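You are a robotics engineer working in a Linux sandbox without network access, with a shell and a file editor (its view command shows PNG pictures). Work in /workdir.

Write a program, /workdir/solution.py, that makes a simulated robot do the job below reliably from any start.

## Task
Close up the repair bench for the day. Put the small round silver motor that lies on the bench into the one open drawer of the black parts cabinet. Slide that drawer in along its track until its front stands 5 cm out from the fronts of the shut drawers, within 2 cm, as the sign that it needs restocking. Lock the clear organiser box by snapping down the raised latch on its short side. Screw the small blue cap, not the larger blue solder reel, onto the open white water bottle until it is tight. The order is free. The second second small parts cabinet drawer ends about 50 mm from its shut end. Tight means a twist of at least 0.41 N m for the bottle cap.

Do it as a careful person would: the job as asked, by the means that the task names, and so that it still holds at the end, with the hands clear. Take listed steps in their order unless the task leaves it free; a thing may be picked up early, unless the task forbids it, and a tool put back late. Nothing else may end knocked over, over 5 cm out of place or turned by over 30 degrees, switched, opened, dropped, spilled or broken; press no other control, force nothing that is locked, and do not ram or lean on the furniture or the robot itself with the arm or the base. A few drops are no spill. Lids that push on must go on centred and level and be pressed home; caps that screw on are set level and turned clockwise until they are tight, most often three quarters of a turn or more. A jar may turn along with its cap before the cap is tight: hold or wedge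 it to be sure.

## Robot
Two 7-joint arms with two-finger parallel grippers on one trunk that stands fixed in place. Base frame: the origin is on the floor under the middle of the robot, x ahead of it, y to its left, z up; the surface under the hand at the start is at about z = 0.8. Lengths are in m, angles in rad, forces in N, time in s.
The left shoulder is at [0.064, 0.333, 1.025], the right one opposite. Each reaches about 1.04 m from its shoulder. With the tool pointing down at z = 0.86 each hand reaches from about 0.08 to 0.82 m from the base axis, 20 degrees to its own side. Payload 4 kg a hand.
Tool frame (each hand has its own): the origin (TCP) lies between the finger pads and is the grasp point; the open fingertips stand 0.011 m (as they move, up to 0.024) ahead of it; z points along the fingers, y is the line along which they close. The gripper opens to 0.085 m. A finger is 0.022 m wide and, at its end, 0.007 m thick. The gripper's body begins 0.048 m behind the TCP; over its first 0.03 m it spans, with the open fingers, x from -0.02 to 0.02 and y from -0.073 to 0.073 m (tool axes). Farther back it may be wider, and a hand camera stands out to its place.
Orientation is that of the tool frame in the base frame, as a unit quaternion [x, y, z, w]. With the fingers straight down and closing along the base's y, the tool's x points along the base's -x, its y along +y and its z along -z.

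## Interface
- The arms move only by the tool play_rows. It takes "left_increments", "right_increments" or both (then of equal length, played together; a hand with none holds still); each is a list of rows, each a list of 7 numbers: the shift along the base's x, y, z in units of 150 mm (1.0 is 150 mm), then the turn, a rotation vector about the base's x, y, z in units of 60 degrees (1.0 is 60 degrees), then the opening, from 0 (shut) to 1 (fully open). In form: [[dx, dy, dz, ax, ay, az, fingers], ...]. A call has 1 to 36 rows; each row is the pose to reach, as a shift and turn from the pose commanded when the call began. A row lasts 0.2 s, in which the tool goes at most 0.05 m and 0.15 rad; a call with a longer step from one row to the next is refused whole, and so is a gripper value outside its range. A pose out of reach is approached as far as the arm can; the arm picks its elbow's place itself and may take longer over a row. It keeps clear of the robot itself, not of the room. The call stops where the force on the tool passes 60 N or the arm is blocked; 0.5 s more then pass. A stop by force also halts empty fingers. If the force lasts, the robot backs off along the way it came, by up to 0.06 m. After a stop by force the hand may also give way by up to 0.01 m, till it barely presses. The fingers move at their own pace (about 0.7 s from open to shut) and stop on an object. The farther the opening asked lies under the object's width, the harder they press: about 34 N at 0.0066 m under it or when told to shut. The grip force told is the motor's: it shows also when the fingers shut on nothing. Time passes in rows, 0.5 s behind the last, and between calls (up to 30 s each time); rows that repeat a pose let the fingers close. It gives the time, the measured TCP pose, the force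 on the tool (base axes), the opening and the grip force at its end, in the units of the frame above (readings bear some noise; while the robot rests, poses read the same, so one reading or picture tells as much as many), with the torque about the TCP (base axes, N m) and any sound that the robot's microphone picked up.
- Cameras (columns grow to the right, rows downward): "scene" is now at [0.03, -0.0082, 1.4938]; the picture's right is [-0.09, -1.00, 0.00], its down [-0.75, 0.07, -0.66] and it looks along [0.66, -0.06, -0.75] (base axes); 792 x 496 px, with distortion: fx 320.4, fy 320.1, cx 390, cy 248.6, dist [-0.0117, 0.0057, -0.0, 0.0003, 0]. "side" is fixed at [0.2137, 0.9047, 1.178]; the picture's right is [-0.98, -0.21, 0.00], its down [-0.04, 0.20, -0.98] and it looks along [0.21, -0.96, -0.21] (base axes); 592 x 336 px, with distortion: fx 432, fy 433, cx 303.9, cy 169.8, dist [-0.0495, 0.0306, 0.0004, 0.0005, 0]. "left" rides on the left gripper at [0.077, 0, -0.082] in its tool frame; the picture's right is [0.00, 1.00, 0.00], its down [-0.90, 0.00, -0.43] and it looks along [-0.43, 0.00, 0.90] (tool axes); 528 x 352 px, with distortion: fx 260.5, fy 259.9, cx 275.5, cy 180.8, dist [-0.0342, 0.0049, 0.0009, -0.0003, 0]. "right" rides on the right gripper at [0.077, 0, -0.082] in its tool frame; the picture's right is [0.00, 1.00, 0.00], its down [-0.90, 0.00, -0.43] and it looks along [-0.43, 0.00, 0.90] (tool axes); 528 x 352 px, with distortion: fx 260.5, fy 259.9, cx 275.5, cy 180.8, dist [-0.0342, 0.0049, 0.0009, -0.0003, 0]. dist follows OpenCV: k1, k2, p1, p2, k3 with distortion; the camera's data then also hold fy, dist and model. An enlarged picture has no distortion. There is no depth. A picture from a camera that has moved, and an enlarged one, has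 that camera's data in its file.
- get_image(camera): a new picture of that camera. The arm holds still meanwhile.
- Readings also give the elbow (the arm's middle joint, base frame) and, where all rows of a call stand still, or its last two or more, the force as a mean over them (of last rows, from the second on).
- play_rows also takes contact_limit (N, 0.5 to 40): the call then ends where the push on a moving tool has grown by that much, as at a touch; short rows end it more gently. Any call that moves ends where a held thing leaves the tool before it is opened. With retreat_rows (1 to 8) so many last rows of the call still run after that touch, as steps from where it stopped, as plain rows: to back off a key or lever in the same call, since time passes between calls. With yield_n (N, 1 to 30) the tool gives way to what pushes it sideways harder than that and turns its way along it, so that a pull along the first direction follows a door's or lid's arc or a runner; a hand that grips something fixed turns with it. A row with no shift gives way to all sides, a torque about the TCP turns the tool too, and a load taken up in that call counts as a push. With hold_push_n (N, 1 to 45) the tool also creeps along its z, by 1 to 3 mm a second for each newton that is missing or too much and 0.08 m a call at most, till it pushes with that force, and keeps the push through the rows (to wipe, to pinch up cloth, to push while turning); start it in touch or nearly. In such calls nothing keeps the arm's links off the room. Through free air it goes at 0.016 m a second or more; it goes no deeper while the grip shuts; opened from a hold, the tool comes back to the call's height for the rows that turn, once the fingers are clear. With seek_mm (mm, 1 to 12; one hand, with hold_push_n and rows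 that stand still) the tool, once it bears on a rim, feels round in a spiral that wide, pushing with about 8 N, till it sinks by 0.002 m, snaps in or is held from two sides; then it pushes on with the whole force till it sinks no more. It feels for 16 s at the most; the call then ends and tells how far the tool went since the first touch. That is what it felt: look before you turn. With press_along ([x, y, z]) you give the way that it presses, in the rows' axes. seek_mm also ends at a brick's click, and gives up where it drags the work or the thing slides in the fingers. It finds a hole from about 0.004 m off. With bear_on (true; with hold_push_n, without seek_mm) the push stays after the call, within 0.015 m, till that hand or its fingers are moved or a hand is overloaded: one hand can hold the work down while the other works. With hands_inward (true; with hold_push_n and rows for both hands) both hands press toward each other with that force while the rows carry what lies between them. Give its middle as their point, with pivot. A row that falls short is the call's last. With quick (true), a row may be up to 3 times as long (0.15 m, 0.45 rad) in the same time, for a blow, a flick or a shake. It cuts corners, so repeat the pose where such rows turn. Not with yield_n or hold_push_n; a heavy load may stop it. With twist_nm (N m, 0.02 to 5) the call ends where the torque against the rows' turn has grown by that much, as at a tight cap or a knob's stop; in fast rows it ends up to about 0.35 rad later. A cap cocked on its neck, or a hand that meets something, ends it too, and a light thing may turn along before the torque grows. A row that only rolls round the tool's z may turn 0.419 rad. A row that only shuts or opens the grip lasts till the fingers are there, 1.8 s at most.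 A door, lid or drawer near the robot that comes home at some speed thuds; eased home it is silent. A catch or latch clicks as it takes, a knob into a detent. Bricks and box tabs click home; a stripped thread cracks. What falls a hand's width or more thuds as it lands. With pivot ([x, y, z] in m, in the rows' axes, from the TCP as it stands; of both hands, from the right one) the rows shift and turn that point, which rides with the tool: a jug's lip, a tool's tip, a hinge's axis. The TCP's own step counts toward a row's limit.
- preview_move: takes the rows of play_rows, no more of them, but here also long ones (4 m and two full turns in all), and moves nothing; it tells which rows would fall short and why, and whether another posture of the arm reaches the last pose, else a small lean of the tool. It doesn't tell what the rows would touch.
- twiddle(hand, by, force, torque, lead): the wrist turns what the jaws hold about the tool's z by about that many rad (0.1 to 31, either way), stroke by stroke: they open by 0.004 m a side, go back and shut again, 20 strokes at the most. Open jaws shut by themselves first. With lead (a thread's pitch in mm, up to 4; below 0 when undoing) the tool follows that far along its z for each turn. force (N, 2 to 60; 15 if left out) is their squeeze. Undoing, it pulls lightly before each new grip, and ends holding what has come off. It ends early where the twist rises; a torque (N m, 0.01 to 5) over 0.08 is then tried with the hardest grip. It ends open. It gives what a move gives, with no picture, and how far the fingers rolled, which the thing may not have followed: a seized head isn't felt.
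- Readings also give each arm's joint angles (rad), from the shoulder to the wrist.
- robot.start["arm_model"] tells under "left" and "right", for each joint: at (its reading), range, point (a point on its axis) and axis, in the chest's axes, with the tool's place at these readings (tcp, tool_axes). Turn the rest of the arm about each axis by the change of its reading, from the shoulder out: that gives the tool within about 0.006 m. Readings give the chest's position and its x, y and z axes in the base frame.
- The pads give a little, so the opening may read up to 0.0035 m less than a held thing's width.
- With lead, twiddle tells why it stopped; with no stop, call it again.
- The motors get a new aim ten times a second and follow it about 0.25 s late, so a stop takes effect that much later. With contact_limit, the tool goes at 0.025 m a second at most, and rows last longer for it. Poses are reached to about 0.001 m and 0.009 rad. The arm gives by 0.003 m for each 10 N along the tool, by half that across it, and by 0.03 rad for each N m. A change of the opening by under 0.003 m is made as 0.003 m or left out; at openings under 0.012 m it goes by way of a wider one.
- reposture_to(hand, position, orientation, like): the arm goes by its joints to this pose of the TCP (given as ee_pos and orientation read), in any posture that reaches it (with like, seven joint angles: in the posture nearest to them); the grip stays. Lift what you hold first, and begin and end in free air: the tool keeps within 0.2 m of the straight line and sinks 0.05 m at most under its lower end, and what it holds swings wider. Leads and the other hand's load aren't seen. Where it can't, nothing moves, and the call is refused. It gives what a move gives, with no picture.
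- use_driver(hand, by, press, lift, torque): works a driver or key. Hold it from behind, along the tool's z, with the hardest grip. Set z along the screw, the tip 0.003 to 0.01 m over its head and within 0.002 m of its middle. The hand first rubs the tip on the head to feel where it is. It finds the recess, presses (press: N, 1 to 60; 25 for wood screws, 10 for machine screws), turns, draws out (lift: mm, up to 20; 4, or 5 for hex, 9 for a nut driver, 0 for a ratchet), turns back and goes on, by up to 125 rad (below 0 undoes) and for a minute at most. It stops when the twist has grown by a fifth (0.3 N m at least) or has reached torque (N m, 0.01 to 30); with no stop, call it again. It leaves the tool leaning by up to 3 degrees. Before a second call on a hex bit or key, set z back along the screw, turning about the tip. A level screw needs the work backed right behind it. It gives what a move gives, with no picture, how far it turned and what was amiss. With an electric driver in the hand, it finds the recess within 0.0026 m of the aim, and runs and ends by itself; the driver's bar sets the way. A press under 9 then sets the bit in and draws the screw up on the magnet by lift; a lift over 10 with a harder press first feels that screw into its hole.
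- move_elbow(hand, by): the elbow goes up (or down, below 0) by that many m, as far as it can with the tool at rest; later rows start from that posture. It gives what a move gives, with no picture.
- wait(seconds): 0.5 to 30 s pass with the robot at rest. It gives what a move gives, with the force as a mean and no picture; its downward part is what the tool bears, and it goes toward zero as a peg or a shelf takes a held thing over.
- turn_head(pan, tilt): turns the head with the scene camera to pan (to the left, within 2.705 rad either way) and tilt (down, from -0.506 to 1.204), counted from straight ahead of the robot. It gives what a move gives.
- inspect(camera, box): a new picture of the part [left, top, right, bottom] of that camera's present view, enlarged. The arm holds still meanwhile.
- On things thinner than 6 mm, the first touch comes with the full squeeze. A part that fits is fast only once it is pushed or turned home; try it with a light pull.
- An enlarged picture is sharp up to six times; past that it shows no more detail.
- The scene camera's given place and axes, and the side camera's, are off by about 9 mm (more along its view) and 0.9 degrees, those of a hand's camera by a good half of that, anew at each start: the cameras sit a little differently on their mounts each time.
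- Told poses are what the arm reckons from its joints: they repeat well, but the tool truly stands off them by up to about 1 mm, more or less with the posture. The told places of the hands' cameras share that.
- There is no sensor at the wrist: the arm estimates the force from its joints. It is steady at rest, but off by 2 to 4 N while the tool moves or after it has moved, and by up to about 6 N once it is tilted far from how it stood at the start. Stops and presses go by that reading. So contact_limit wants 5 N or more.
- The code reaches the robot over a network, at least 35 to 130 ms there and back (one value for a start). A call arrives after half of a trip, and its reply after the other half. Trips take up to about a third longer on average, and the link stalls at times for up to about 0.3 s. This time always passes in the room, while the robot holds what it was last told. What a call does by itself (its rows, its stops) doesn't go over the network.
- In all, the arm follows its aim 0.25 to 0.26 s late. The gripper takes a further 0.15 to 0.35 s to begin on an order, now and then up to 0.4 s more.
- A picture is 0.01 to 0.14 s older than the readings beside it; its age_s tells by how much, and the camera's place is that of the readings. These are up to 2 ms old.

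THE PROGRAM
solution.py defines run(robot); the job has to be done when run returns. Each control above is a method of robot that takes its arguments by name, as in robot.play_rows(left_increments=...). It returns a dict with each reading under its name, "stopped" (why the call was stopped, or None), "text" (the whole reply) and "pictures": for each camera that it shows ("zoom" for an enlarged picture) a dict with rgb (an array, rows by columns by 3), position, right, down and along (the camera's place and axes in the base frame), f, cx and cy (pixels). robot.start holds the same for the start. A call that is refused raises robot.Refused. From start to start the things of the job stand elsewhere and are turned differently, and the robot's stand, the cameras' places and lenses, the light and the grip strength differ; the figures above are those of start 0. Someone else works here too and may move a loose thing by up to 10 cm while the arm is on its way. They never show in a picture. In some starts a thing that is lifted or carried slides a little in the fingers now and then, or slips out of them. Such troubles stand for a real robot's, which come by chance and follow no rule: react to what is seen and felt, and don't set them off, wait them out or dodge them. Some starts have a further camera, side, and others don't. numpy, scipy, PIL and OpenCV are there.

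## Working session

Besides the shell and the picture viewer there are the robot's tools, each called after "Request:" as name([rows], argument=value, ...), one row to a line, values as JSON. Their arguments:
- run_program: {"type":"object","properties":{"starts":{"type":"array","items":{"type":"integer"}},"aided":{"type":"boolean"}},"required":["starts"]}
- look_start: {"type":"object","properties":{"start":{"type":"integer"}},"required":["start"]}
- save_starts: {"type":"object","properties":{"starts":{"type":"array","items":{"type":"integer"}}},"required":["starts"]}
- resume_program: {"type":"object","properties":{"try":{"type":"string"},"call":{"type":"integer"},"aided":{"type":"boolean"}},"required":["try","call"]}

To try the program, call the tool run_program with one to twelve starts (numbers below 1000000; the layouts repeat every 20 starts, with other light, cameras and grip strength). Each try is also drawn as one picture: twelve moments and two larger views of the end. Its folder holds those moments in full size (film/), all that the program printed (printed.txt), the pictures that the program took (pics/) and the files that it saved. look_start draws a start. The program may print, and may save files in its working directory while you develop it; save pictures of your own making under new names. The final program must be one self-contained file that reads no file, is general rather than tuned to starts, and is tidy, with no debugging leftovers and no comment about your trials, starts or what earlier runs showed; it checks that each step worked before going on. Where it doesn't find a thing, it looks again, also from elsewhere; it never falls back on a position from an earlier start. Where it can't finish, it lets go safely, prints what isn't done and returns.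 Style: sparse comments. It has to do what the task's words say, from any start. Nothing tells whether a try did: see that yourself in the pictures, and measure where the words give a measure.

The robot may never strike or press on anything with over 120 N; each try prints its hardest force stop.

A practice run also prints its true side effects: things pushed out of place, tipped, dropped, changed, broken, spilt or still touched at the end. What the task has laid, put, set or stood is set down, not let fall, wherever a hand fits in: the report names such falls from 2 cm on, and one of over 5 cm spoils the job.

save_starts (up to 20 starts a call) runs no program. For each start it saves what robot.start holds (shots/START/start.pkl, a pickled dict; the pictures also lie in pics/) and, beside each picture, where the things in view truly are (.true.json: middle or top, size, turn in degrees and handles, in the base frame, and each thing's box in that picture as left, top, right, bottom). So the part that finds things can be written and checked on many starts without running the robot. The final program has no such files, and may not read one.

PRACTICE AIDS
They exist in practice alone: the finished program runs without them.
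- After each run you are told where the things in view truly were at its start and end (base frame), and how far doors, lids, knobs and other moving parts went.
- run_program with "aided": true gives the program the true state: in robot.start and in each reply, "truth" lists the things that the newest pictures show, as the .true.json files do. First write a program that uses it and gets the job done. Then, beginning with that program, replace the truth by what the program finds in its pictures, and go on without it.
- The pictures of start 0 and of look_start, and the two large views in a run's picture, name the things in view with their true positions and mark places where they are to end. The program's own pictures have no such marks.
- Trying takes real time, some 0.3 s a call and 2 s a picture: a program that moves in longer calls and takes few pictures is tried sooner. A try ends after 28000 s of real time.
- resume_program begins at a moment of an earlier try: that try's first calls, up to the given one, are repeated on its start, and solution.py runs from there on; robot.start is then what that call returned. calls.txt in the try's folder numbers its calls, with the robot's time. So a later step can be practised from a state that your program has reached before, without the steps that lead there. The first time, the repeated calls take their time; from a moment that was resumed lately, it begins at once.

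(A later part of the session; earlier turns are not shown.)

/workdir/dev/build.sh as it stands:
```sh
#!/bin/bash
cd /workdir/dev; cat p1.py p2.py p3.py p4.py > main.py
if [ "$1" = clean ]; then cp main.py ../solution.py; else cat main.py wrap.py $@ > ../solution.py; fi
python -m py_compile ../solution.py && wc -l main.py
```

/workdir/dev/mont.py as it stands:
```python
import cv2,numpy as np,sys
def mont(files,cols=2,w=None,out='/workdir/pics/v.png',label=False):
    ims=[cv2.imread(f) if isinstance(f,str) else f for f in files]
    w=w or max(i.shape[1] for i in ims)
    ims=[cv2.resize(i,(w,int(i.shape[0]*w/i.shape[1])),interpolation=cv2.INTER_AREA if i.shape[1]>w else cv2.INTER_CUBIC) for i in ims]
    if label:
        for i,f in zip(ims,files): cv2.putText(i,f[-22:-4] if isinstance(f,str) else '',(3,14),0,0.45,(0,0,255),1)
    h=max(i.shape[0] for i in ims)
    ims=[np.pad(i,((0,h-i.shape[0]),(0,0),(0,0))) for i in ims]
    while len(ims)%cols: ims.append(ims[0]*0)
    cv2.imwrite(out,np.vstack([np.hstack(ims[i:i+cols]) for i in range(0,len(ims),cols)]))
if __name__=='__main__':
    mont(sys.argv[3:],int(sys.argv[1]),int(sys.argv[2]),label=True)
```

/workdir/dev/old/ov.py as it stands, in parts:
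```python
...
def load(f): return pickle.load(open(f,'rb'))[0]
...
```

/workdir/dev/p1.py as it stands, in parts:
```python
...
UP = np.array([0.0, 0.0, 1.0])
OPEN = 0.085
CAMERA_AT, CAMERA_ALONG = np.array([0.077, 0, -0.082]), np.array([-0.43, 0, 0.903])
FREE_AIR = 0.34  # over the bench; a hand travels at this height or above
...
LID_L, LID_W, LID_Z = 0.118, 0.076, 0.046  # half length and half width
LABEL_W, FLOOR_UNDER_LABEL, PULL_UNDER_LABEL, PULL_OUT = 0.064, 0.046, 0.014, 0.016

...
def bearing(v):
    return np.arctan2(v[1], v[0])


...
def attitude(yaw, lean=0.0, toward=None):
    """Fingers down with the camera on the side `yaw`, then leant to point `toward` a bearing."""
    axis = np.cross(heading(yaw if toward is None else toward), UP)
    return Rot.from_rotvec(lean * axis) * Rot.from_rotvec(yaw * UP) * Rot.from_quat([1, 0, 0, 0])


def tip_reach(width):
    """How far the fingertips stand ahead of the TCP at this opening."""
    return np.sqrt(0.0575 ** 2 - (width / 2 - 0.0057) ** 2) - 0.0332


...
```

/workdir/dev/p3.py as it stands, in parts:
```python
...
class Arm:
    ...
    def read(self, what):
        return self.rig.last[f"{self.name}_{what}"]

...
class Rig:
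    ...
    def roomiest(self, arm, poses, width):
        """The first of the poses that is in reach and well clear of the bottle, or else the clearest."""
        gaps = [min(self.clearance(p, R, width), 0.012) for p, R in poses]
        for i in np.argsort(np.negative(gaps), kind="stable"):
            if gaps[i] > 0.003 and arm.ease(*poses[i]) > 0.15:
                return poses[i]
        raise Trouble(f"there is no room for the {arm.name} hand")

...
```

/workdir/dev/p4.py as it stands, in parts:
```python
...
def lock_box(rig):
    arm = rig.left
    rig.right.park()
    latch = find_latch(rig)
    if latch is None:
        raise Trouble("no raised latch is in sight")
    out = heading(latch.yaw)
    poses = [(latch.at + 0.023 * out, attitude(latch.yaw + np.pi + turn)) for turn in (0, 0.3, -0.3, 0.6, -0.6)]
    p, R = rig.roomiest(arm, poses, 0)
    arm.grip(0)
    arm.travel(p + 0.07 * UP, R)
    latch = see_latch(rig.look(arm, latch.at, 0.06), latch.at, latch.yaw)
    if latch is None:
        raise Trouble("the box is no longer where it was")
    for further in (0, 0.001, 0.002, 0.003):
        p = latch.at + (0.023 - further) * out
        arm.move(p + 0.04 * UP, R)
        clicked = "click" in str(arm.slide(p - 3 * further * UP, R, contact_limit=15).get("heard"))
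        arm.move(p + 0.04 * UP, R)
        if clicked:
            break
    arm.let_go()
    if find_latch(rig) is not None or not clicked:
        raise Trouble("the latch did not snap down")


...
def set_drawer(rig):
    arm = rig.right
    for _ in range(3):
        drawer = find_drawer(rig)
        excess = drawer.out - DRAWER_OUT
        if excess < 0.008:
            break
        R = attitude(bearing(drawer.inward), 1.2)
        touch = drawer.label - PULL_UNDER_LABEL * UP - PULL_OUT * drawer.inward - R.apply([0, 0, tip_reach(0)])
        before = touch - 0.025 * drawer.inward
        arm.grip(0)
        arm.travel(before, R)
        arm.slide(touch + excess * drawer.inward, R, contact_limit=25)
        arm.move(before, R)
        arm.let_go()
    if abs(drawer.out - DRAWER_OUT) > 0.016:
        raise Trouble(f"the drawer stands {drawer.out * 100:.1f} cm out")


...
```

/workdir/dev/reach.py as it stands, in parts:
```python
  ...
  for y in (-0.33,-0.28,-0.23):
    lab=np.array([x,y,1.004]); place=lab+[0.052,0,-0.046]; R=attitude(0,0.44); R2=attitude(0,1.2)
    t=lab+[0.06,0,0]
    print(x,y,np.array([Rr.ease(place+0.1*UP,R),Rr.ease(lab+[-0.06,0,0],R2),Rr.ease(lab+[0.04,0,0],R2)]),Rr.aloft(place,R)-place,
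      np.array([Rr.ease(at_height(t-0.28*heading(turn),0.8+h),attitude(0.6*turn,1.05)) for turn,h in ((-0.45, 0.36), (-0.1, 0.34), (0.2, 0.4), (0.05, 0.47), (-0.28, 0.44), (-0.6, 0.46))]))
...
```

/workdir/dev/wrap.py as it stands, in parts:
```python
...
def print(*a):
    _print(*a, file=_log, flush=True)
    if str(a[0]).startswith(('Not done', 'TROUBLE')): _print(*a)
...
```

```bash
cd /workdir/dev; python - <<'E'
p=open('p4.py').read()
p=p.replace('''        R = attitude(bearing(drawer.inward), 1.2)
        touch = drawer.label - PULL_UNDER_LABEL * UP - PULL_OUT * drawer.inward - R.apply([0, 0, tip_reach(0)])
        before = touch - 0.025 * drawer.inward
''','''        R = attitude(bearing(drawer.inward), 0.6)
        touch = drawer.label + 0.003 * UP - R.apply([FINGER_W / 2, 0, tip_reach(0)])
        before = touch - 0.025 * drawer.inward
''')
p=p.replace('''    poses = [(latch.at + 0.023 * out, attitude(latch.yaw + np.pi + turn)) for turn in (0, 0.3, -0.3, 0.6, -0.6)]
    p, R = rig.roomiest(arm, poses, 0)
''','''    attitudes = [attitude(latch.yaw + np.pi + turn, lean, latch.yaw + np.pi / 2)
                 for lean in (0, 0.3, -0.3) for turn in (0, 0.3, -0.3, 0.6, -0.6)]
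    p, R = rig.roomiest(arm, [(latch.at + 0.023 * out, R) for R in attitudes], 0)
''')
open('p4.py','w').write(p)
p=open('p1.py').read()
p=p.replace("LABEL_W, FLOOR_UNDER_LABEL, PULL_UNDER_LABEL, PULL_OUT = 0.064, 0.046, 0.014, 0.016","LABEL_W, FLOOR_UNDER_LABEL = 0.064, 0.046")
p=p.replace("OPEN = 0.085\n","OPEN, FINGER_W = 0.085, 0.022\n")
open('p1.py','w').write(p)
E
./build.sh; sed -i 's/R2=attitude(0,1.2)/R2=attitude(0,0.6)/; s/lab+\[-0.06,0,0\]/lab+[-0.05,0,0.016]/; s/lab+\[0.04,0,0\]/lab+[0.055,0,0.016]/' reach.py; timeout 100 python reach.py | sed -n 8,17p; python -c "
import pickle;d=pickle.load(open('/workdir/shots/0/start.pkl','rb'));print(d['arm_model']['right']['range'])"
```

```text
944 main.py
drawer: place, push, views
0.66 -0.33 [0.76 0.68 1.02] [0.   0.   0.18] [0.44 0.17 0.38 0.56 0.54 0.75]
0.66 -0.28 [0.75 0.69 1.01] [0.   0.   0.18] [0.53 0.2  0.35 0.56 0.6  0.67]
0.66 -0.23 [0.72 0.72 0.98] [0.   0.   0.18] [0.64 0.26 0.34 0.58 0.67 0.6 ]
0.71 -0.33 [0.48 0.84 0.8 ] [0.   0.   0.18] [0.51 0.24 0.44 0.61 0.6  0.85]
0.71 -0.28 [0.47 0.85 0.79] [0.   0.   0.18] [0.6  0.27 0.41 0.61 0.66 0.77]
0.71 -0.23 [0.42 0.88 0.76] [0.   0.   0.18] [0.71 0.33 0.41 0.64 0.73 0.69]
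0.76 -0.33 [0.23 1.01 0.53] [-0.02 -0.    0.18] [0.6  0.33 0.52 0.69 0.68 0.93]
0.76 -0.28 [0.21 1.02 0.51] [-0.02 -0.    0.18] [0.69 0.36 0.5  0.69 0.74 0.84]
0.76 -0.23 [0.35 0.99 0.47] [-0.04 -0.01  0.18] [0.79 0.42 0.49 0.71 0.81 0.76]
[[-3.05433, 3.05433], [-2.19911, 2.19911], [-3.05433, 3.05433], [0.03491, 2.53073], [-3.05433, 3.05433], [-2.04204, 2.04204], [-3.05433, 3.05433]]
```

Request:
run_program(starts=[41,42,43,44,45,46], aided=true)

```text
start 41: the program ran to its end; ended at 478 s after 252 calls; force stops 0; side effects: none; picture: runs/017_start41/film.png
truly, at the start (base frame, m): rumble motor middle [0.423, -0.067, 0.81], turned -151.0 degrees; second second small parts cabinet drawer inside top [0.787, -0.232, 0.958], turned -90.0 degrees; second second small parts cabinet drawer middle [0.785, -0.232, 0.975], slid to 0.1248 (shut 0.0, open 0.125); organiser latch middle [0.597, 0.365, 0.845], turned to 80.0 degrees (shut 0.0, open 80.0); water bottle middle [0.555, 0.224, 0.914], turned -167.0 degrees; bottle cap middle [0.32, 0.01, 0.808], turned -90.0 degrees; spray bottle trigger middle [0.615, -0.388, 1.025], turned to -0.0 degrees (shut 0.0, open 20.0); circuit board middle [0.53, -0.04, 0.809], turned -90.0 degrees; rear cover middle [0.53, -0.18, 0.808], turned -101.0 degrees
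truly, at the end (base frame, m): rumble motor middle [0.843, -0.215, 0.968], turned 147.0 degrees; second second small parts cabinet drawer middle [0.86, -0.232, 0.975], slid to 0.0499 (shut 0.0, open 0.125); organiser latch middle [0.597, 0.376, 0.833], turned to -0.0 degrees (shut 0.0, open 80.0); water bottle middle [0.556, 0.223, 0.914], turned -168.0 degrees; spray bottle trigger middle [0.615, -0.388, 1.025], turned to -0.0 degrees (shut 0.0, open 20.0); flex film bag middle [0.559, 0.532, 0.841], its own corners [[0.534, 0.569, 0.842], [0.538, 0.492, 0.837], [0.577, 0.502, 0.842], [0.586, 0.566, 0.841]], 100% lying open; compartment divider middle [0.54, 0.557, 0.821], turned -90.0 degrees; flex film bag middle [0.566, 0.523, 0.84], its own corners [[0.531, 0.574, 0.841], [0.534, 0.477, 0.835], [0.598, 0.474, 0.841], [0.602, 0.567, 0.837]], 100% lying open; direction pad middle [0.527, 0.602, 0.806], turned -90.0 degrees; organiser lid middle [0.587, 0.497, 0.849], turned to -0.0 degrees (shut 0.0, open 185.0); direction pad middle [0.544, 0.576, 0.806], turned -65.0 degrees; spray bottle middle [0.615, -0.425, 0.935], turned -90.0 degrees; compartment divider middle [0.54, 0.441, 0.821], turned -90.0 degrees; boot-shaped trigger middle [0.58, 0.483, 0.824], turned -90.0 degrees; repair ticket middle [0.5, -0.43, 0.8], turned -90.0 degrees; glossy ribbed trigger middle [0.58, 0.457, 0.834], turned -90.0 degrees
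truly, parts that move: second second small parts cabinet drawer slides from 0 (shut) to 125 (open) mm: 124.8 at the start, 49.9 to 124.8 on the way, 49.9 at the end; organiser latch turns from 0 (shut) to 80 (open) degrees: 80 at the start, -0 to 80 on the way, -0 at the end; spray bottle trigger turns from 0 (shut) to 20 (open) degrees: -0 at the start, -0 to -0 on the way, -0 at the end; organiser lid turns from 0 (shut) to 185 (open) degrees: -0 at the start, -0 to -0 on the way, -0 at the end; top second small parts cabinet drawer slides from 0 (shut) to 125 (open) mm: 0 at the start, 0 to 0 on the way, 0 at the end; top third small parts cabinet drawer slides from 0 (shut) to 125 (open) mm: 0 at the start, 0 to 0 on the way, 0 at the end; top left small parts cabinet drawer slides from 0 (shut) to 125 (open) mm: 0 at the start, 0 to 0 on the way, 0 at the end; second third small parts cabinet drawer slides from 0 (shut) to 125 (open) mm: 0 at the start, 0 to 0 on the way, 0 at the end

start 42: the program ran to its end; ended at 470 s after 252 calls; force stops 0; side effects: none; picture: runs/017_start42/film.png
truly, at the start (base frame, m): rumble motor middle [0.465, -0.201, 0.81], turned 159.0 degrees; second second small parts cabinet drawer inside top [0.837, -0.232, 0.958], turned -90.0 degrees; second second small parts cabinet drawer middle [0.835, -0.232, 0.975], slid to 0.1248 (shut 0.0, open 0.125); organiser latch middle [0.647, 0.365, 0.845], turned to 80.0 degrees (shut 0.0, open 80.0); water bottle middle [0.413, 0.336, 0.914], turned 168.0 degrees; bottle cap middle [0.37, 0.01, 0.808], turned -90.0 degrees
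truly, at the end (base frame, m): rumble motor middle [0.913, -0.229, 0.968], turned -5.0 degrees; second second small parts cabinet drawer middle [0.911, -0.232, 0.975], slid to 0.0492 (shut 0.0, open 0.125); organiser latch middle [0.647, 0.376, 0.833], turned to -0.0 degrees (shut 0.0, open 80.0); water bottle middle [0.413, 0.336, 0.914], turned 166.0 degrees; bottle cap middle [0.413, 0.336, 1.024], turned 64.0 degrees; spray bottle trigger middle [0.665, -0.388, 1.025], turned to -0.0 degrees (shut 0.0, open 20.0); flex film bag middle [0.609, 0.532, 0.841], its own corners [[0.584, 0.569, 0.842], [0.588, 0.492, 0.837], [0.627, 0.502, 0.842], [0.636, 0.566, 0.841]], 100% lying open; compartment divider middle [0.59, 0.557, 0.821], turned -90.0 degrees; flex film bag middle [0.616, 0.523, 0.84], its own corners [[0.581, 0.574, 0.841], [0.584, 0.477, 0.835], [0.648, 0.474, 0.841], [0.652, 0.567, 0.837]], 100% lying open; direction pad middle [0.577, 0.602, 0.806], turned -90.0 degrees; direction pad middle [0.594, 0.576, 0.806], turned -65.0 degrees; organiser lid middle [0.637, 0.497, 0.849], turned to -0.0 degrees (shut 0.0, open 185.0); compartment divider middle [0.59, 0.441, 0.821], turned -90.0 degrees; repair ticket middle [0.55, -0.43, 0.8], turned -90.0 degrees; spray bottle middle [0.665, -0.425, 0.935], turned -90.0 degrees; boot-shaped trigger middle [0.63, 0.483, 0.824], turned -90.0 degrees
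truly, parts that move: second second small parts cabinet drawer slides from 0 (shut) to 125 (open) mm: 124.8 at the start, 49.2 to 124.8 on the way, 49.2 at the end; organiser latch turns from 0 (shut) to 80 (open) degrees: 80 at the start, -0 to 80 on the way, -0 at the end; spray bottle trigger turns from 0 (shut) to 20 (open) degrees: -0 at the start, -0 to -0 on the way, -0 at the end; organiser lid turns from 0 (shut) to 185 (open) degrees: -0 at the start, -0 to -0 on the way, -0 at the end; top second small parts cabinet drawer slides from 0 (shut) to 125 (open) mm: 0 at the start, 0 to 0 on the way, 0 at the end; top third small parts cabinet drawer slides from 0 (shut) to 125 (open) mm: 0 at the start, 0 to 0 on the way, 0 at the end; top left small parts cabinet drawer slides from 0 (shut) to 125 (open) mm: 0 at the start, 0 to 0 on the way, 0 at the end; second third small parts cabinet drawer slides from 0 (shut) to 125 (open) mm: 0 at the start, 0 to 0 on the way, 0 at the end

start 43: the program ran to its end; ended at 462 s after 252 calls; force stops 0; side effects: none; picture: runs/017_start43/film.png
truly, at the start (base frame, m): rumble motor middle [0.327, 0.058, 0.81], turned 28.0 degrees; second second small parts cabinet drawer inside top [0.837, -0.282, 0.958], turned -90.0 degrees; second second small parts cabinet drawer middle [0.835, -0.282, 0.975], slid to 0.1248 (shut 0.0, open 0.125); organiser latch middle [0.647, 0.315, 0.845], turned to 80.0 degrees (shut 0.0, open 80.0); water bottle middle [0.568, 0.185, 0.914], turned 89.0 degrees; bottle cap middle [0.37, -0.04, 0.808], turned -90.0 degrees
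truly, at the end (base frame, m): rumble motor middle [0.897, -0.282, 0.968], turned 0.0 degrees; second second small parts cabinet drawer middle [0.908, -0.282, 0.975], slid to 0.052 (shut 0.0, open 0.125); organiser latch middle [0.647, 0.326, 0.833], turned to -0.0 degrees (shut 0.0, open 80.0); water bottle middle [0.569, 0.185, 0.914], turned 84.0 degrees; spray bottle trigger middle [0.665, -0.438, 1.025], turned to -0.0 degrees (shut 0.0, open 20.0); direction pad middle [0.577, 0.552, 0.806], turned -90.0 degrees; flex film bag middle [0.609, 0.482, 0.841], its own corners [[0.584, 0.519, 0.842], [0.588, 0.442, 0.837], [0.627, 0.452, 0.842], [0.636, 0.516, 0.841]], 100% lying open; repair ticket middle [0.55, -0.48, 0.8], turned -90.0 degrees; spray bottle middle [0.665, -0.475, 0.935], turned -90.0 degrees; flex film bag middle [0.616, 0.473, 0.84], its own corners [[0.581, 0.524, 0.841], [0.584, 0.427, 0.835], [0.648, 0.424, 0.841], [0.652, 0.517, 0.837]], 100% lying open; direction pad middle [0.594, 0.526, 0.806], turned -65.0 degrees; tested stamp middle [0.55, -0.385, 0.838], turned 0.0 degrees; organiser lid middle [0.637, 0.447, 0.849], turned to -0.0 degrees (shut 0.0, open 185.0); compartment divider middle [0.59, 0.391, 0.821], turned -90.0 degrees; boot-shaped trigger middle [0.63, 0.433, 0.824], turned -90.0 degrees; glossy ribbed trigger middle [0.63, 0.407, 0.834], turned -90.0 degrees
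truly, parts that move: second second small parts cabinet drawer slides from 0 (shut) to 125 (open) mm: 124.8 at the start, 52 to 124.8 on the way, 52 at the end; organiser latch turns from 0 (shut) to 80 (open) degrees: 80 at the start, -0 to 80 on the way, -0 at the end; spray bottle trigger turns from 0 (shut) to 20 (open) degrees: -0 at the start, -0 to -0 on the way, -0 at the end; organiser lid turns from 0 (shut) to 185 (open) degrees: -0 at the start, -0 to -0 on the way, -0 at the end; top second small parts cabinet drawer slides from 0 (shut) to 125 (open) mm: 0 at the start, 0 to 0 on the way, 0 at the end; top left small parts cabinet drawer slides from 0 (shut) to 125 (open) mm: 0 at the start, 0 to 0 on the way, 0 at the end; top third small parts cabinet drawer slides from 0 (shut) to 125 (open) mm: 0 at the start, 0 to 0 on the way, 0 at the end; second third small parts cabinet drawer slides from 0 (shut) to 125 (open) mm: 0 at the start, 0 to 0 on the way, 0 at the end

start 44: the program ran to its end; ended at 453 s after 248 calls; force stops 0; side effects: none; picture: runs/017_start44/film.png
truly, at the start (base frame, m): rumble motor middle [0.39, -0.138, 0.81], turned 153.0 degrees; second second small parts cabinet drawer inside top [0.787, -0.282, 0.958], turned -90.0 degrees; second second small parts cabinet drawer middle [0.785, -0.282, 0.975], slid to 0.1248 (shut 0.0, open 0.125); organiser latch middle [0.597, 0.315, 0.845], turned to 80.0 degrees (shut 0.0, open 80.0); water bottle middle [0.334, 0.083, 0.914], turned -71.0 degrees; spray bottle trigger middle [0.615, -0.438, 1.025], turned to -0.0 degrees (shut 0.0, open 20.0); bottle cap middle [0.32, -0.04, 0.808], turned -90.0 degrees
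truly, at the end (base frame, m): rumble motor middle [0.849, -0.31, 0.968], turned -8.0 degrees; second second small parts cabinet drawer middle [0.858, -0.282, 0.975], slid to 0.0517 (shut 0.0, open 0.125); organiser latch middle [0.597, 0.326, 0.833], turned to -0.0 degrees (shut 0.0, open 80.0); water bottle middle [0.335, 0.083, 0.914], turned -72.0 degrees; spray bottle trigger middle [0.615, -0.438, 1.025], turned to -0.0 degrees (shut 0.0, open 20.0); spray bottle middle [0.615, -0.475, 0.935], turned -90.0 degrees; flex film bag middle [0.559, 0.482, 0.841], its own corners [[0.534, 0.519, 0.842], [0.538, 0.442, 0.837], [0.577, 0.452, 0.842], [0.586, 0.516, 0.841]], 100% lying open; compartment divider middle [0.54, 0.507, 0.821], turned -90.0 degrees; direction pad middle [0.527, 0.552, 0.806], turned -90.0 degrees; flex film bag middle [0.566, 0.473, 0.84], its own corners [[0.531, 0.524, 0.841], [0.534, 0.427, 0.835], [0.598, 0.424, 0.841], [0.602, 0.517, 0.837]], 100% lying open; repair ticket middle [0.5, -0.48, 0.8], turned -90.0 degrees; direction pad middle [0.544, 0.526, 0.806], turned -65.0 degrees; organiser lid middle [0.587, 0.447, 0.849], turned to -0.0 degrees (shut 0.0, open 185.0); tested stamp middle [0.5, -0.385, 0.838], turned 0.0 degrees; compartment divider middle [0.54, 0.391, 0.821], turned -90.0 degrees; glossy ribbed trigger middle [0.58, 0.407, 0.834], turned -90.0 degrees
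truly, parts that move: second second small parts cabinet drawer slides from 0 (shut) to 125 (open) mm: 124.8 at the start, 51.7 to 124.8 on the way, 51.7 at the end; organiser latch turns from 0 (shut) to 80 (open) degrees: 80 at the start, -0 to 80 on the way, -0 at the end; spray bottle trigger turns from 0 (shut) to 20 (open) degrees: -0 at the start, -0 to -0 on the way, -0 at the end; organiser lid turns from 0 (shut) to 185 (open) degrees: -0 at the start, -0 to -0 on the way, -0 at the end; top second small parts cabinet drawer slides from 0 (shut) to 125 (open) mm: 0 at the start, 0 to 0 on the way, 0 at the end; top left small parts cabinet drawer slides from 0 (shut) to 125 (open) mm: 0 at the start, 0 to 0 on the way, 0 at the end; top third small parts cabinet drawer slides from 0 (shut) to 125 (open) mm: 0 at the start, 0 to 0 on the way, 0 at the end; second left small parts cabinet drawer slides from 0 (shut) to 125 (open) mm: 0 at the start, 0 to 0 on the way, 0 at the end

start 45: the program ran to its end; ended at 557 s after 288 calls; force stops 0; side effects: none; picture: runs/017_start45/film.png
truly, at the start (base frame, m): rumble motor middle [0.401, -0.424, 0.81], turned -145.0 degrees; second second small parts cabinet drawer inside top [0.787, -0.282, 0.958], turned -90.0 degrees; second second small parts cabinet drawer middle [0.785, -0.282, 0.975], slid to 0.1248 (shut 0.0, open 0.125); organiser latch middle [0.597, 0.315, 0.845], turned to 80.0 degrees (shut 0.0, open 80.0); water bottle middle [0.491, 0.156, 0.914], turned -172.0 degrees; bottle cap middle [0.32, -0.04, 0.808], turned -90.0 degrees; spray bottle trigger middle [0.615, -0.438, 1.025], turned to -0.0 degrees (shut 0.0, open 20.0); rear cover middle [0.53,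 -0.23, 0.808], turned -101.0 degrees
truly, at the end (base frame, m): rumble motor middle [0.853, -0.282, 0.968], turned -1.0 degrees; second second small parts cabinet drawer middle [0.857, -0.282, 0.975], slid to 0.0531 (shut 0.0, open 0.125); organiser latch middle [0.597, 0.326, 0.833], turned to -0.0 degrees (shut 0.0, open 80.0); water bottle middle [0.493, 0.155, 0.914], turned -177.0 degrees; spray bottle trigger middle [0.615, -0.438, 1.025], turned to -0.0 degrees (shut 0.0, open 20.0); spray bottle middle [0.615, -0.475, 0.935], turned -90.0 degrees; flex film bag middle [0.559, 0.482, 0.841], its own corners [[0.534, 0.519, 0.842], [0.538, 0.442, 0.837], [0.577, 0.452, 0.842], [0.586, 0.516, 0.841]], 100% lying open; compartment divider middle [0.54, 0.507, 0.821], turned -90.0 degrees; direction pad middle [0.527, 0.552, 0.806], turned -90.0 degrees; flex film bag middle [0.566, 0.473, 0.84], its own corners [[0.531, 0.524, 0.841], [0.534, 0.427, 0.835], [0.598, 0.424, 0.841], [0.602, 0.517, 0.837]], 100% lying open; repair ticket middle [0.5, -0.48, 0.8], turned -90.0 degrees; direction pad middle [0.544, 0.526, 0.806], turned -65.0 degrees; tested stamp middle [0.5, -0.385, 0.838], turned 0.0 degrees; organiser lid middle [0.587, 0.447, 0.849], turned to -0.0 degrees (shut 0.0, open 185.0); compartment divider middle [0.54, 0.391, 0.821], turned -90.0 degrees; boot-shaped trigger middle [0.58, 0.433, 0.824], turned -90.0 degrees
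truly, parts that move: second second small parts cabinet drawer slides from 0 (shut) to 125 (open) mm: 124.8 at the start, 53.1 to 124.8 on the way, 53.1 at the end; organiser latch turns from 0 (shut) to 80 (open) degrees: 80 at the start, -0 to 80 on the way, -0 at the end; spray bottle trigger turns from 0 (shut) to 20 (open) degrees: -0 at the start, -0 to -0 on the way, -0 at the end; organiser lid turns from 0 (shut) to 185 (open) degrees: -0 at the start, -0 to -0 on the way, -0 at the end; top second small parts cabinet drawer slides from 0 (shut) to 125 (open) mm: 0 at the start, 0 to 0 on the way, 0 at the end; top left small parts cabinet drawer slides from 0 (shut) to 125 (open) mm: 0 at the start, 0 to 0 on the way, 0 at the end; top third small parts cabinet drawer slides from 0 (shut) to 125 (open) mm: 0 at the start, 0 to 0 on the way, 0 at the end; second left small parts cabinet drawer slides from 0 (shut) to 125 (open) mm: 0 at the start, 0 to 0 on the way, 0 at the end
TROUBLE a blue edge is not the circle it should be ['cap_bottle:917', 'tighten_cap:905', 'g:972', 'fit_circle:323']
TROUBLE a blue edge is not the circle it should be ['cap_bottle:917', 'tighten_cap:905', 'g:972', 'fit_circle:323']

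start 46: the program ran to its end; ended at 562 s after 299 calls; force stops 0; side effects: none; picture: runs/017_start46/film.png
truly, at the start (base frame, m): rumble motor middle [0.473, -0.034, 0.81], turned -178.0 degrees; second second small parts cabinet drawer inside top [0.787, -0.282, 0.958], turned -90.0 degrees; second second small parts cabinet drawer middle [0.785, -0.282, 0.975], slid to 0.1248 (shut 0.0, open 0.125); organiser latch middle [0.597, 0.315, 0.845], turned to 80.0 degrees (shut 0.0, open 80.0); water bottle middle [0.276, 0.333, 0.914], turned 129.0 degrees; bottle cap middle [0.32, -0.04, 0.808], turned -90.0 degrees; circuit board middle [0.53, -0.09, 0.809], turned -90.0 degrees
truly, at the end (base frame, m): rumble motor middle [0.872, -0.303, 0.968], turned 16.0 degrees; second second small parts cabinet drawer middle [0.859, -0.282, 0.975], slid to 0.051 (shut 0.0, open 0.125); organiser latch middle [0.597, 0.326, 0.833], turned to -0.0 degrees (shut 0.0, open 80.0); water bottle middle [0.277, 0.334, 0.914], turned 126.0 degrees; bottle cap middle [0.277, 0.334, 1.024], turned 87.0 degrees; spray bottle trigger middle [0.615, -0.438, 1.025], turned to -0.0 degrees (shut 0.0, open 20.0); spray bottle middle [0.615, -0.475, 0.935], turned -90.0 degrees; flex film bag middle [0.559, 0.482, 0.841], its own corners [[0.534, 0.519, 0.842], [0.538, 0.442, 0.837], [0.577, 0.452, 0.842], [0.586, 0.516, 0.841]], 100% lying open; compartment divider middle [0.54, 0.507, 0.821], turned -90.0 degrees; direction pad middle [0.527, 0.552, 0.806], turned -90.0 degrees; flex film bag middle [0.566, 0.473, 0.84], its own corners [[0.531, 0.524, 0.841], [0.534, 0.427, 0.835], [0.598, 0.424, 0.841], [0.602, 0.517, 0.837]], 100% lying open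; repair ticket middle [0.5, -0.48, 0.8], turned -90.0 degrees; direction pad middle [0.544, 0.526, 0.806], turned -65.0 degrees; tested stamp middle [0.5, -0.385, 0.838], turned 0.0 degrees; organiser lid middle [0.587, 0.447, 0.849], turned to -0.0 degrees (shut 0.0, open 185.0); compartment divider middle [0.54, 0.391, 0.821], turned -90.0 degrees
truly, parts that move: second second small parts cabinet drawer slides from 0 (shut) to 125 (open) mm: 124.8 at the start, 51 to 124.8 on the way, 51 at the end; organiser latch turns from 0 (shut) to 80 (open) degrees: 80 at the start, -0 to 80 on the way, -0 at the end; spray bottle trigger turns from 0 (shut) to 20 (open) degrees: -0 at the start, -0 to -0 on the way, -0 at the end; organiser lid turns from 0 (shut) to 185 (open) degrees: -0 at the start, -0 to -0 on the way, -0 at the end; top second small parts cabinet drawer slides from 0 (shut) to 125 (open) mm: 0 at the start, 0 to 0 on the way, 0 at the end; top left small parts cabinet drawer slides from 0 (shut) to 125 (open) mm: 0 at the start, 0 to 0 on the way, 0 at the end; top third small parts cabinet drawer slides from 0 (shut) to 125 (open) mm: 0 at the start, 0 to 0 on the way, 0 at the end; second left small parts cabinet drawer slides from 0 (shut) to 125 (open) mm: 0 at the start, 0 to 0 on the way, 0 at the end
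TROUBLE the cap did not go down on the neck ['cap_bottle:916', 'start_cap:853']
```

```bash
cd /workdir/runs; for s in 45 46; do echo == $s; sed -n '/STEP cap_bottle/,$p' 017_start$s/log.txt | grep -v "spot\|wait\|roomiest" | cut -c1-150; done; grep -h "twist \|contact_limit': 6" 017_start4[1-4]/log.txt | cut -c1-130; ls 017_start45/pics | grep png | tail -24 | tr '\n' ' '
```

```text
== 45
STEP cap_bottle t=309
   look left locate t=315.6
   look left centre_on_neck t=319.3
   look left centre_on_neck t=331.4
   fit_circle [0.4912 0.1553 1.0146] r=0.0175 guess [0.4904 0.1548 1.0114]
   fit_circle [0.4914 0.1565 1.0146] r=0.0165 guess [0.4912 0.1553 1.0146]
   look left locate t=343.1
   look left pick_cap t=349.1
   fit_circle [ 0.3195 -0.041   0.8174] r=0.0165 guess [ 0.3187 -0.0394  0.8174]
   t=354 play_ l {'contact_limit': 10} p=[ 0.319  -0.0406  0.8275] w=0.0492 F=[0.2, -0.5, -1.5] Tz=0.26 q7=-1.002  
   look left pick_cap t=357.1
   look left start_cap t=366.2
   fit_circle [0.4921 0.1539 1.0114] r=0.0168 guess [0.4904 0.1552 1.0114]
   look left start_cap t=366.2
   t=370 play_ l {'contact_limit': 6} p=[0.492  0.154  1.0461] w=0.0333 F=[0.0, 0.5, 3.8] Tz=0.1 q7=-2.583  
   t=375 play_ l {'hold_push_n': 8} p=[0.4916 0.1539 1.0444] w=0.0333 F=[-2.4, 1.5, 8.0] Tz=0.21 q7=-0.344  
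   look left locate t=384.3
   look left hold_bottle t=400.6
   blue 0.99327886
   t=406 play_ r {'contact_limit': 10} p=[0.4913 0.1563 0.9696] w=0.0851 F=[2.0, -1.8, -3.0] Tz=0.42 q7=-0.159  
   look left tighten_cap t=411.0
TROUBLE a blue edge is not the circle it should be ['cap_bottle:917', 'tighten_cap:905', 'g:972', 'fit_circle:323']
STEP cap_bottle t=431
   look left locate t=435.8
   look left hold_bottle t=452.4
   blue 0.9979588
   t=458 play_ r {'contact_limit': 10} p=[0.4907 0.1562 0.9692] w=0.0851 F=[0.9, -2.1, -2.0] Tz=0.22 q7=-0.166  
   look left tighten_cap t=462.7
TROUBLE a blue edge is not the circle it should be ['cap_bottle:917', 'tighten_cap:905', 'g:972', 'fit_circle:323']
STEP cap_bottle t=483
   look left locate t=487.5
   look left hold_bottle t=503.9
   blue 0.9914403
   t=510 play_ r {'contact_limit': 10} p=[0.4914 0.1562 0.9697] w=0.0851 F=[0.8, -1.7, -0.3] Tz=0.33 q7=-0.166  
   look left tighten_cap t=514.1
   fit_circle [0.4931 0.1536 1.0334] r=0.0167 guess [0.4916 0.1559 1.0334]
   t=519 play_ l {'contact_limit': 10} p=[0.493  0.1535 1.0422] w=0.0492 F=[-0.2, -0.4, 0.0] Tz=0.07 q7=-2.595  
   t=528 play_ l {'twist_nm': 0.35, 'hold_push_n': 5} p=[0.4909 0.1542 1.0413] w=0.0337 F=[-0.2, -0.4, 0.9] Tz=-0.15 q7=-0.632  stopped in row 23 (lef
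   twist 0.55
== 46
STEP cap_bottle t=322
   look left locate t=328.0
   look left centre_on_neck t=332.0
   look left centre_on_neck t=344.2
   fit_circle [0.2755 0.3329 1.0124] r=0.0172 guess [0.2756 0.3324 1.0094]
   fit_circle [0.2753 0.3337 1.0124] r=0.0165 guess [0.2755 0.3329 1.0124]
   look left locate t=356.1
   look left pick_cap t=362.3
   fit_circle [ 0.3181 -0.0403  0.8154] r=0.0165 guess [ 0.3187 -0.0394  0.8154]
   t=368 play_ l {'contact_limit': 10} p=[ 0.3178 -0.0404  0.8258] w=0.0501 F=[0.5, -2.3, 3.2] Tz=0.1 q7=-1.007  
   look left pick_cap t=370.3
   look left start_cap t=379.4
   fit_circle [0.2755 0.3328 1.0124] r=0.0165 guess [0.2755 0.3329 1.0124]
   look left start_cap t=379.4
   t=382 play_ l {'contact_limit': 6} p=[0.2763 0.3324 1.0538] w=0.0336 F=[-1.7, -0.5, 2.8] Tz=-0.02 q7=-2.569  stopped in row 1 (left hand): the forc
   t=388 play_ l {'hold_push_n': 8} p=[0.2766 0.3317 1.0536] w=0.0336 F=[-1.5, -3.2, 9.9] Tz=-0.02 q7=-0.279  
TROUBLE the cap did not go down on the neck ['cap_bottle:916', 'start_cap:853']
   t=398 play_ l {'contact_limit': 6} p=[ 0.3181 -0.04    0.8258] w=0.0336 F=[-1.7, 1.0, 3.9] Tz=0.02 q7=-1.019  
STEP cap_bottle t=411
   look left locate t=417.3
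   look left centre_on_neck t=421.1
   look left centre_on_neck t=433.4
   fit_circle [0.2753 0.3329 1.0123] r=0.0165 guess [0.2744 0.3324 1.0094]
   fit_circle [0.2753 0.3329 1.0123] r=0.0165 guess [0.2753 0.3329 1.0123]
   look left locate t=445.7
   look left pick_cap t=451.8
   fit_circle [ 0.3183 -0.0399  0.8154] r=0.0165 guess [ 0.3187 -0.0394  0.8154]
   t=457 play_ l {'contact_limit': 10} p=[ 0.318  -0.0393  0.8261] w=0.0492 F=[-0.9, 1.0, 2.9] Tz=0.02 q7=-0.979  
   look left pick_cap t=460.2
   look left start_cap t=469.4
   fit_circle [0.2753 0.3328 1.0123] r=0.0165 guess [0.2753 0.3329 1.0123]
   look left start_cap t=469.4
   t=473 play_ l {'contact_limit': 6} p=[0.2756 0.3324 1.054 ] w=0.0336 F=[-1.1, -1.0, 2.5] Tz=0.03 q7=-2.567  stopped in row 1 (left hand): the force
   t=478 play_ l {'hold_push_n': 8} p=[0.2753 0.3325 1.0441] w=0.0336 F=[-2.0, 1.7, 5.8] Tz=0.11 q7=-0.288  
   look left locate t=487.1
   look left hold_bottle t=499.8
   blue 0.9492582
   t=506 play_ r {'contact_limit': 10} p=[0.2763 0.3365 0.9715] w=0.0852 F=[0.4, 0.4, -0.8] Tz=-0.09 q7=-0.178  stopped in row 3 (right hand): the for
   look left tighten_cap t=514.6
   fit_circle [0.2773 0.3337 1.0314] r=0.0166 guess [0.2793 0.3355 1.0314]
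   t=520 play_ l {'contact_limit': 10} p=[0.2773 0.3331 1.0402] w=0.0492 F=[-1.9, 0.5, 3.4] Tz=0.0 q7=-2.559  
   t=528 play_ l {'twist_nm': 0.35, 'hold_push_n': 5} p=[0.2767 0.3337 1.0389] w=0.0333 F=[-3.4, -0.5, 2.5] Tz=0.02 q7=-0.447  
   t=531 play_ l {'twist_nm': 0.35, 'hold_push_n': 5} p=[0.2765 0.3343 1.0385] w=0.0333 F=[-2.3, 1.3, 2.3] Tz=-0.15 q7=0.527  stopped in row 12 (left 
   twist 0.65
   t=234 play_ r {'contact_limit': 6} p=[ 0.7618 -0.2321  0.9986] w=0.0204 F=[0.5, 1.1, 1.3] Tz=0.03 q7=-0.209  stopped in row 3 (
   t=235 play_ r {'contact_limit': 6} p=[ 0.7619 -0.2321  0.9986] w=0.0204 F=[-0.1, -0.1, 1.3] Tz=0.08 q7=-0.209  stopped in row 2
   t=387 play_ l {'contact_limit': 6} p=[0.5554 0.2229 1.0555] w=0.0333 F=[-0.8, -0.3, 0.3] Tz=0.15 q7=-2.581  stopped in row 1 (l
   twist 0.6399999999999999
   t=236 play_ r {'contact_limit': 6} p=[ 0.8139 -0.2308  0.9987] w=0.0199 F=[2.0, 1.3, 1.2] Tz=-0.21 q7=-0.169  stopped in row 2 
   t=237 play_ r {'contact_limit': 6} p=[ 0.8146 -0.2307  0.9987] w=0.0199 F=[2.0, 1.4, 1.1] Tz=-0.29 q7=-0.171  stopped in row 1 
   t=378 play_ l {'contact_limit': 6} p=[0.4139 0.3368 1.0528] w=0.0333 F=[0.5, -0.9, 0.4] Tz=0.25 q7=-2.578  stopped in row 1 (le
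   twist 0.51
   t=224 play_ r {'contact_limit': 6} p=[ 0.8114 -0.2806  0.9982] w=0.0203 F=[1.4, -0.3, -2.3] Tz=0.14 q7=-0.086  stopped in row 2
   t=225 play_ r {'contact_limit': 6} p=[ 0.8118 -0.2805  0.9982] w=0.0203 F=[1.6, -0.2, -2.0] Tz=0.14 q7=-0.086  stopped in row 2
   t=372 play_ l {'contact_limit': 6} p=[0.568  0.1852 1.0457] w=0.0333 F=[-0.2, 0.3, 1.2] Tz=0.1 q7=-2.566  stopped in row 2 (lef
   twist 0.69
   t=226 play_ r {'contact_limit': 6} p=[ 0.7606 -0.2812  0.9979] w=0.0204 F=[0.7, -0.8, 1.3] Tz=0.02 q7=-0.054  stopped in row 2 
   t=228 play_ r {'contact_limit': 6} p=[ 0.7611 -0.281   0.9979] w=0.0204 F=[-0.5, -0.4, 1.4] Tz=-0.06 q7=-0.056  stopped in row 
   t=371 play_ l {'contact_limit': 6} p=[0.334  0.0829 1.0446] w=0.0331 F=[-0.3, 2.2, 2.3] Tz=0.05 q7=-2.592  
   twist 0.76
220_left.png 221_zoom.png 225_left.png 226_zoom.png 227_left.png 228_zoom.png 239_left.png 240_zoom.png 246_left.png 247_zoom.png 253_left.png 254_zoom.png 264_left.png 265_zoom.png 271_left.png 272_zoom.png 278_left.png 279_zoom.png 289_left.png 290_zoom.png 296_left.png 297_zoom.png 303_left.png 304_zoom.png 
```

```bash
cd /workdir/runs/017_start45/pics; ls | grep png | tail -34 | head -12 | tr '\n' ' '; python /workdir/dev/mont.py 3 520 $(ls *_zoom.png | tail -15 | head -2) 221_zoom.png 226_zoom.png 228_zoom.png 240_zoom.png 254_zoom.png 279_zoom.png 304_zoom.png
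```

```text
193_left.png 194_zoom.png 197_left.png 198_zoom.png 203_left.png 204_zoom.png 208_left.png 209_zoom.png 213_left.png 214_zoom.png 220_left.png 221_zoom.png 
```

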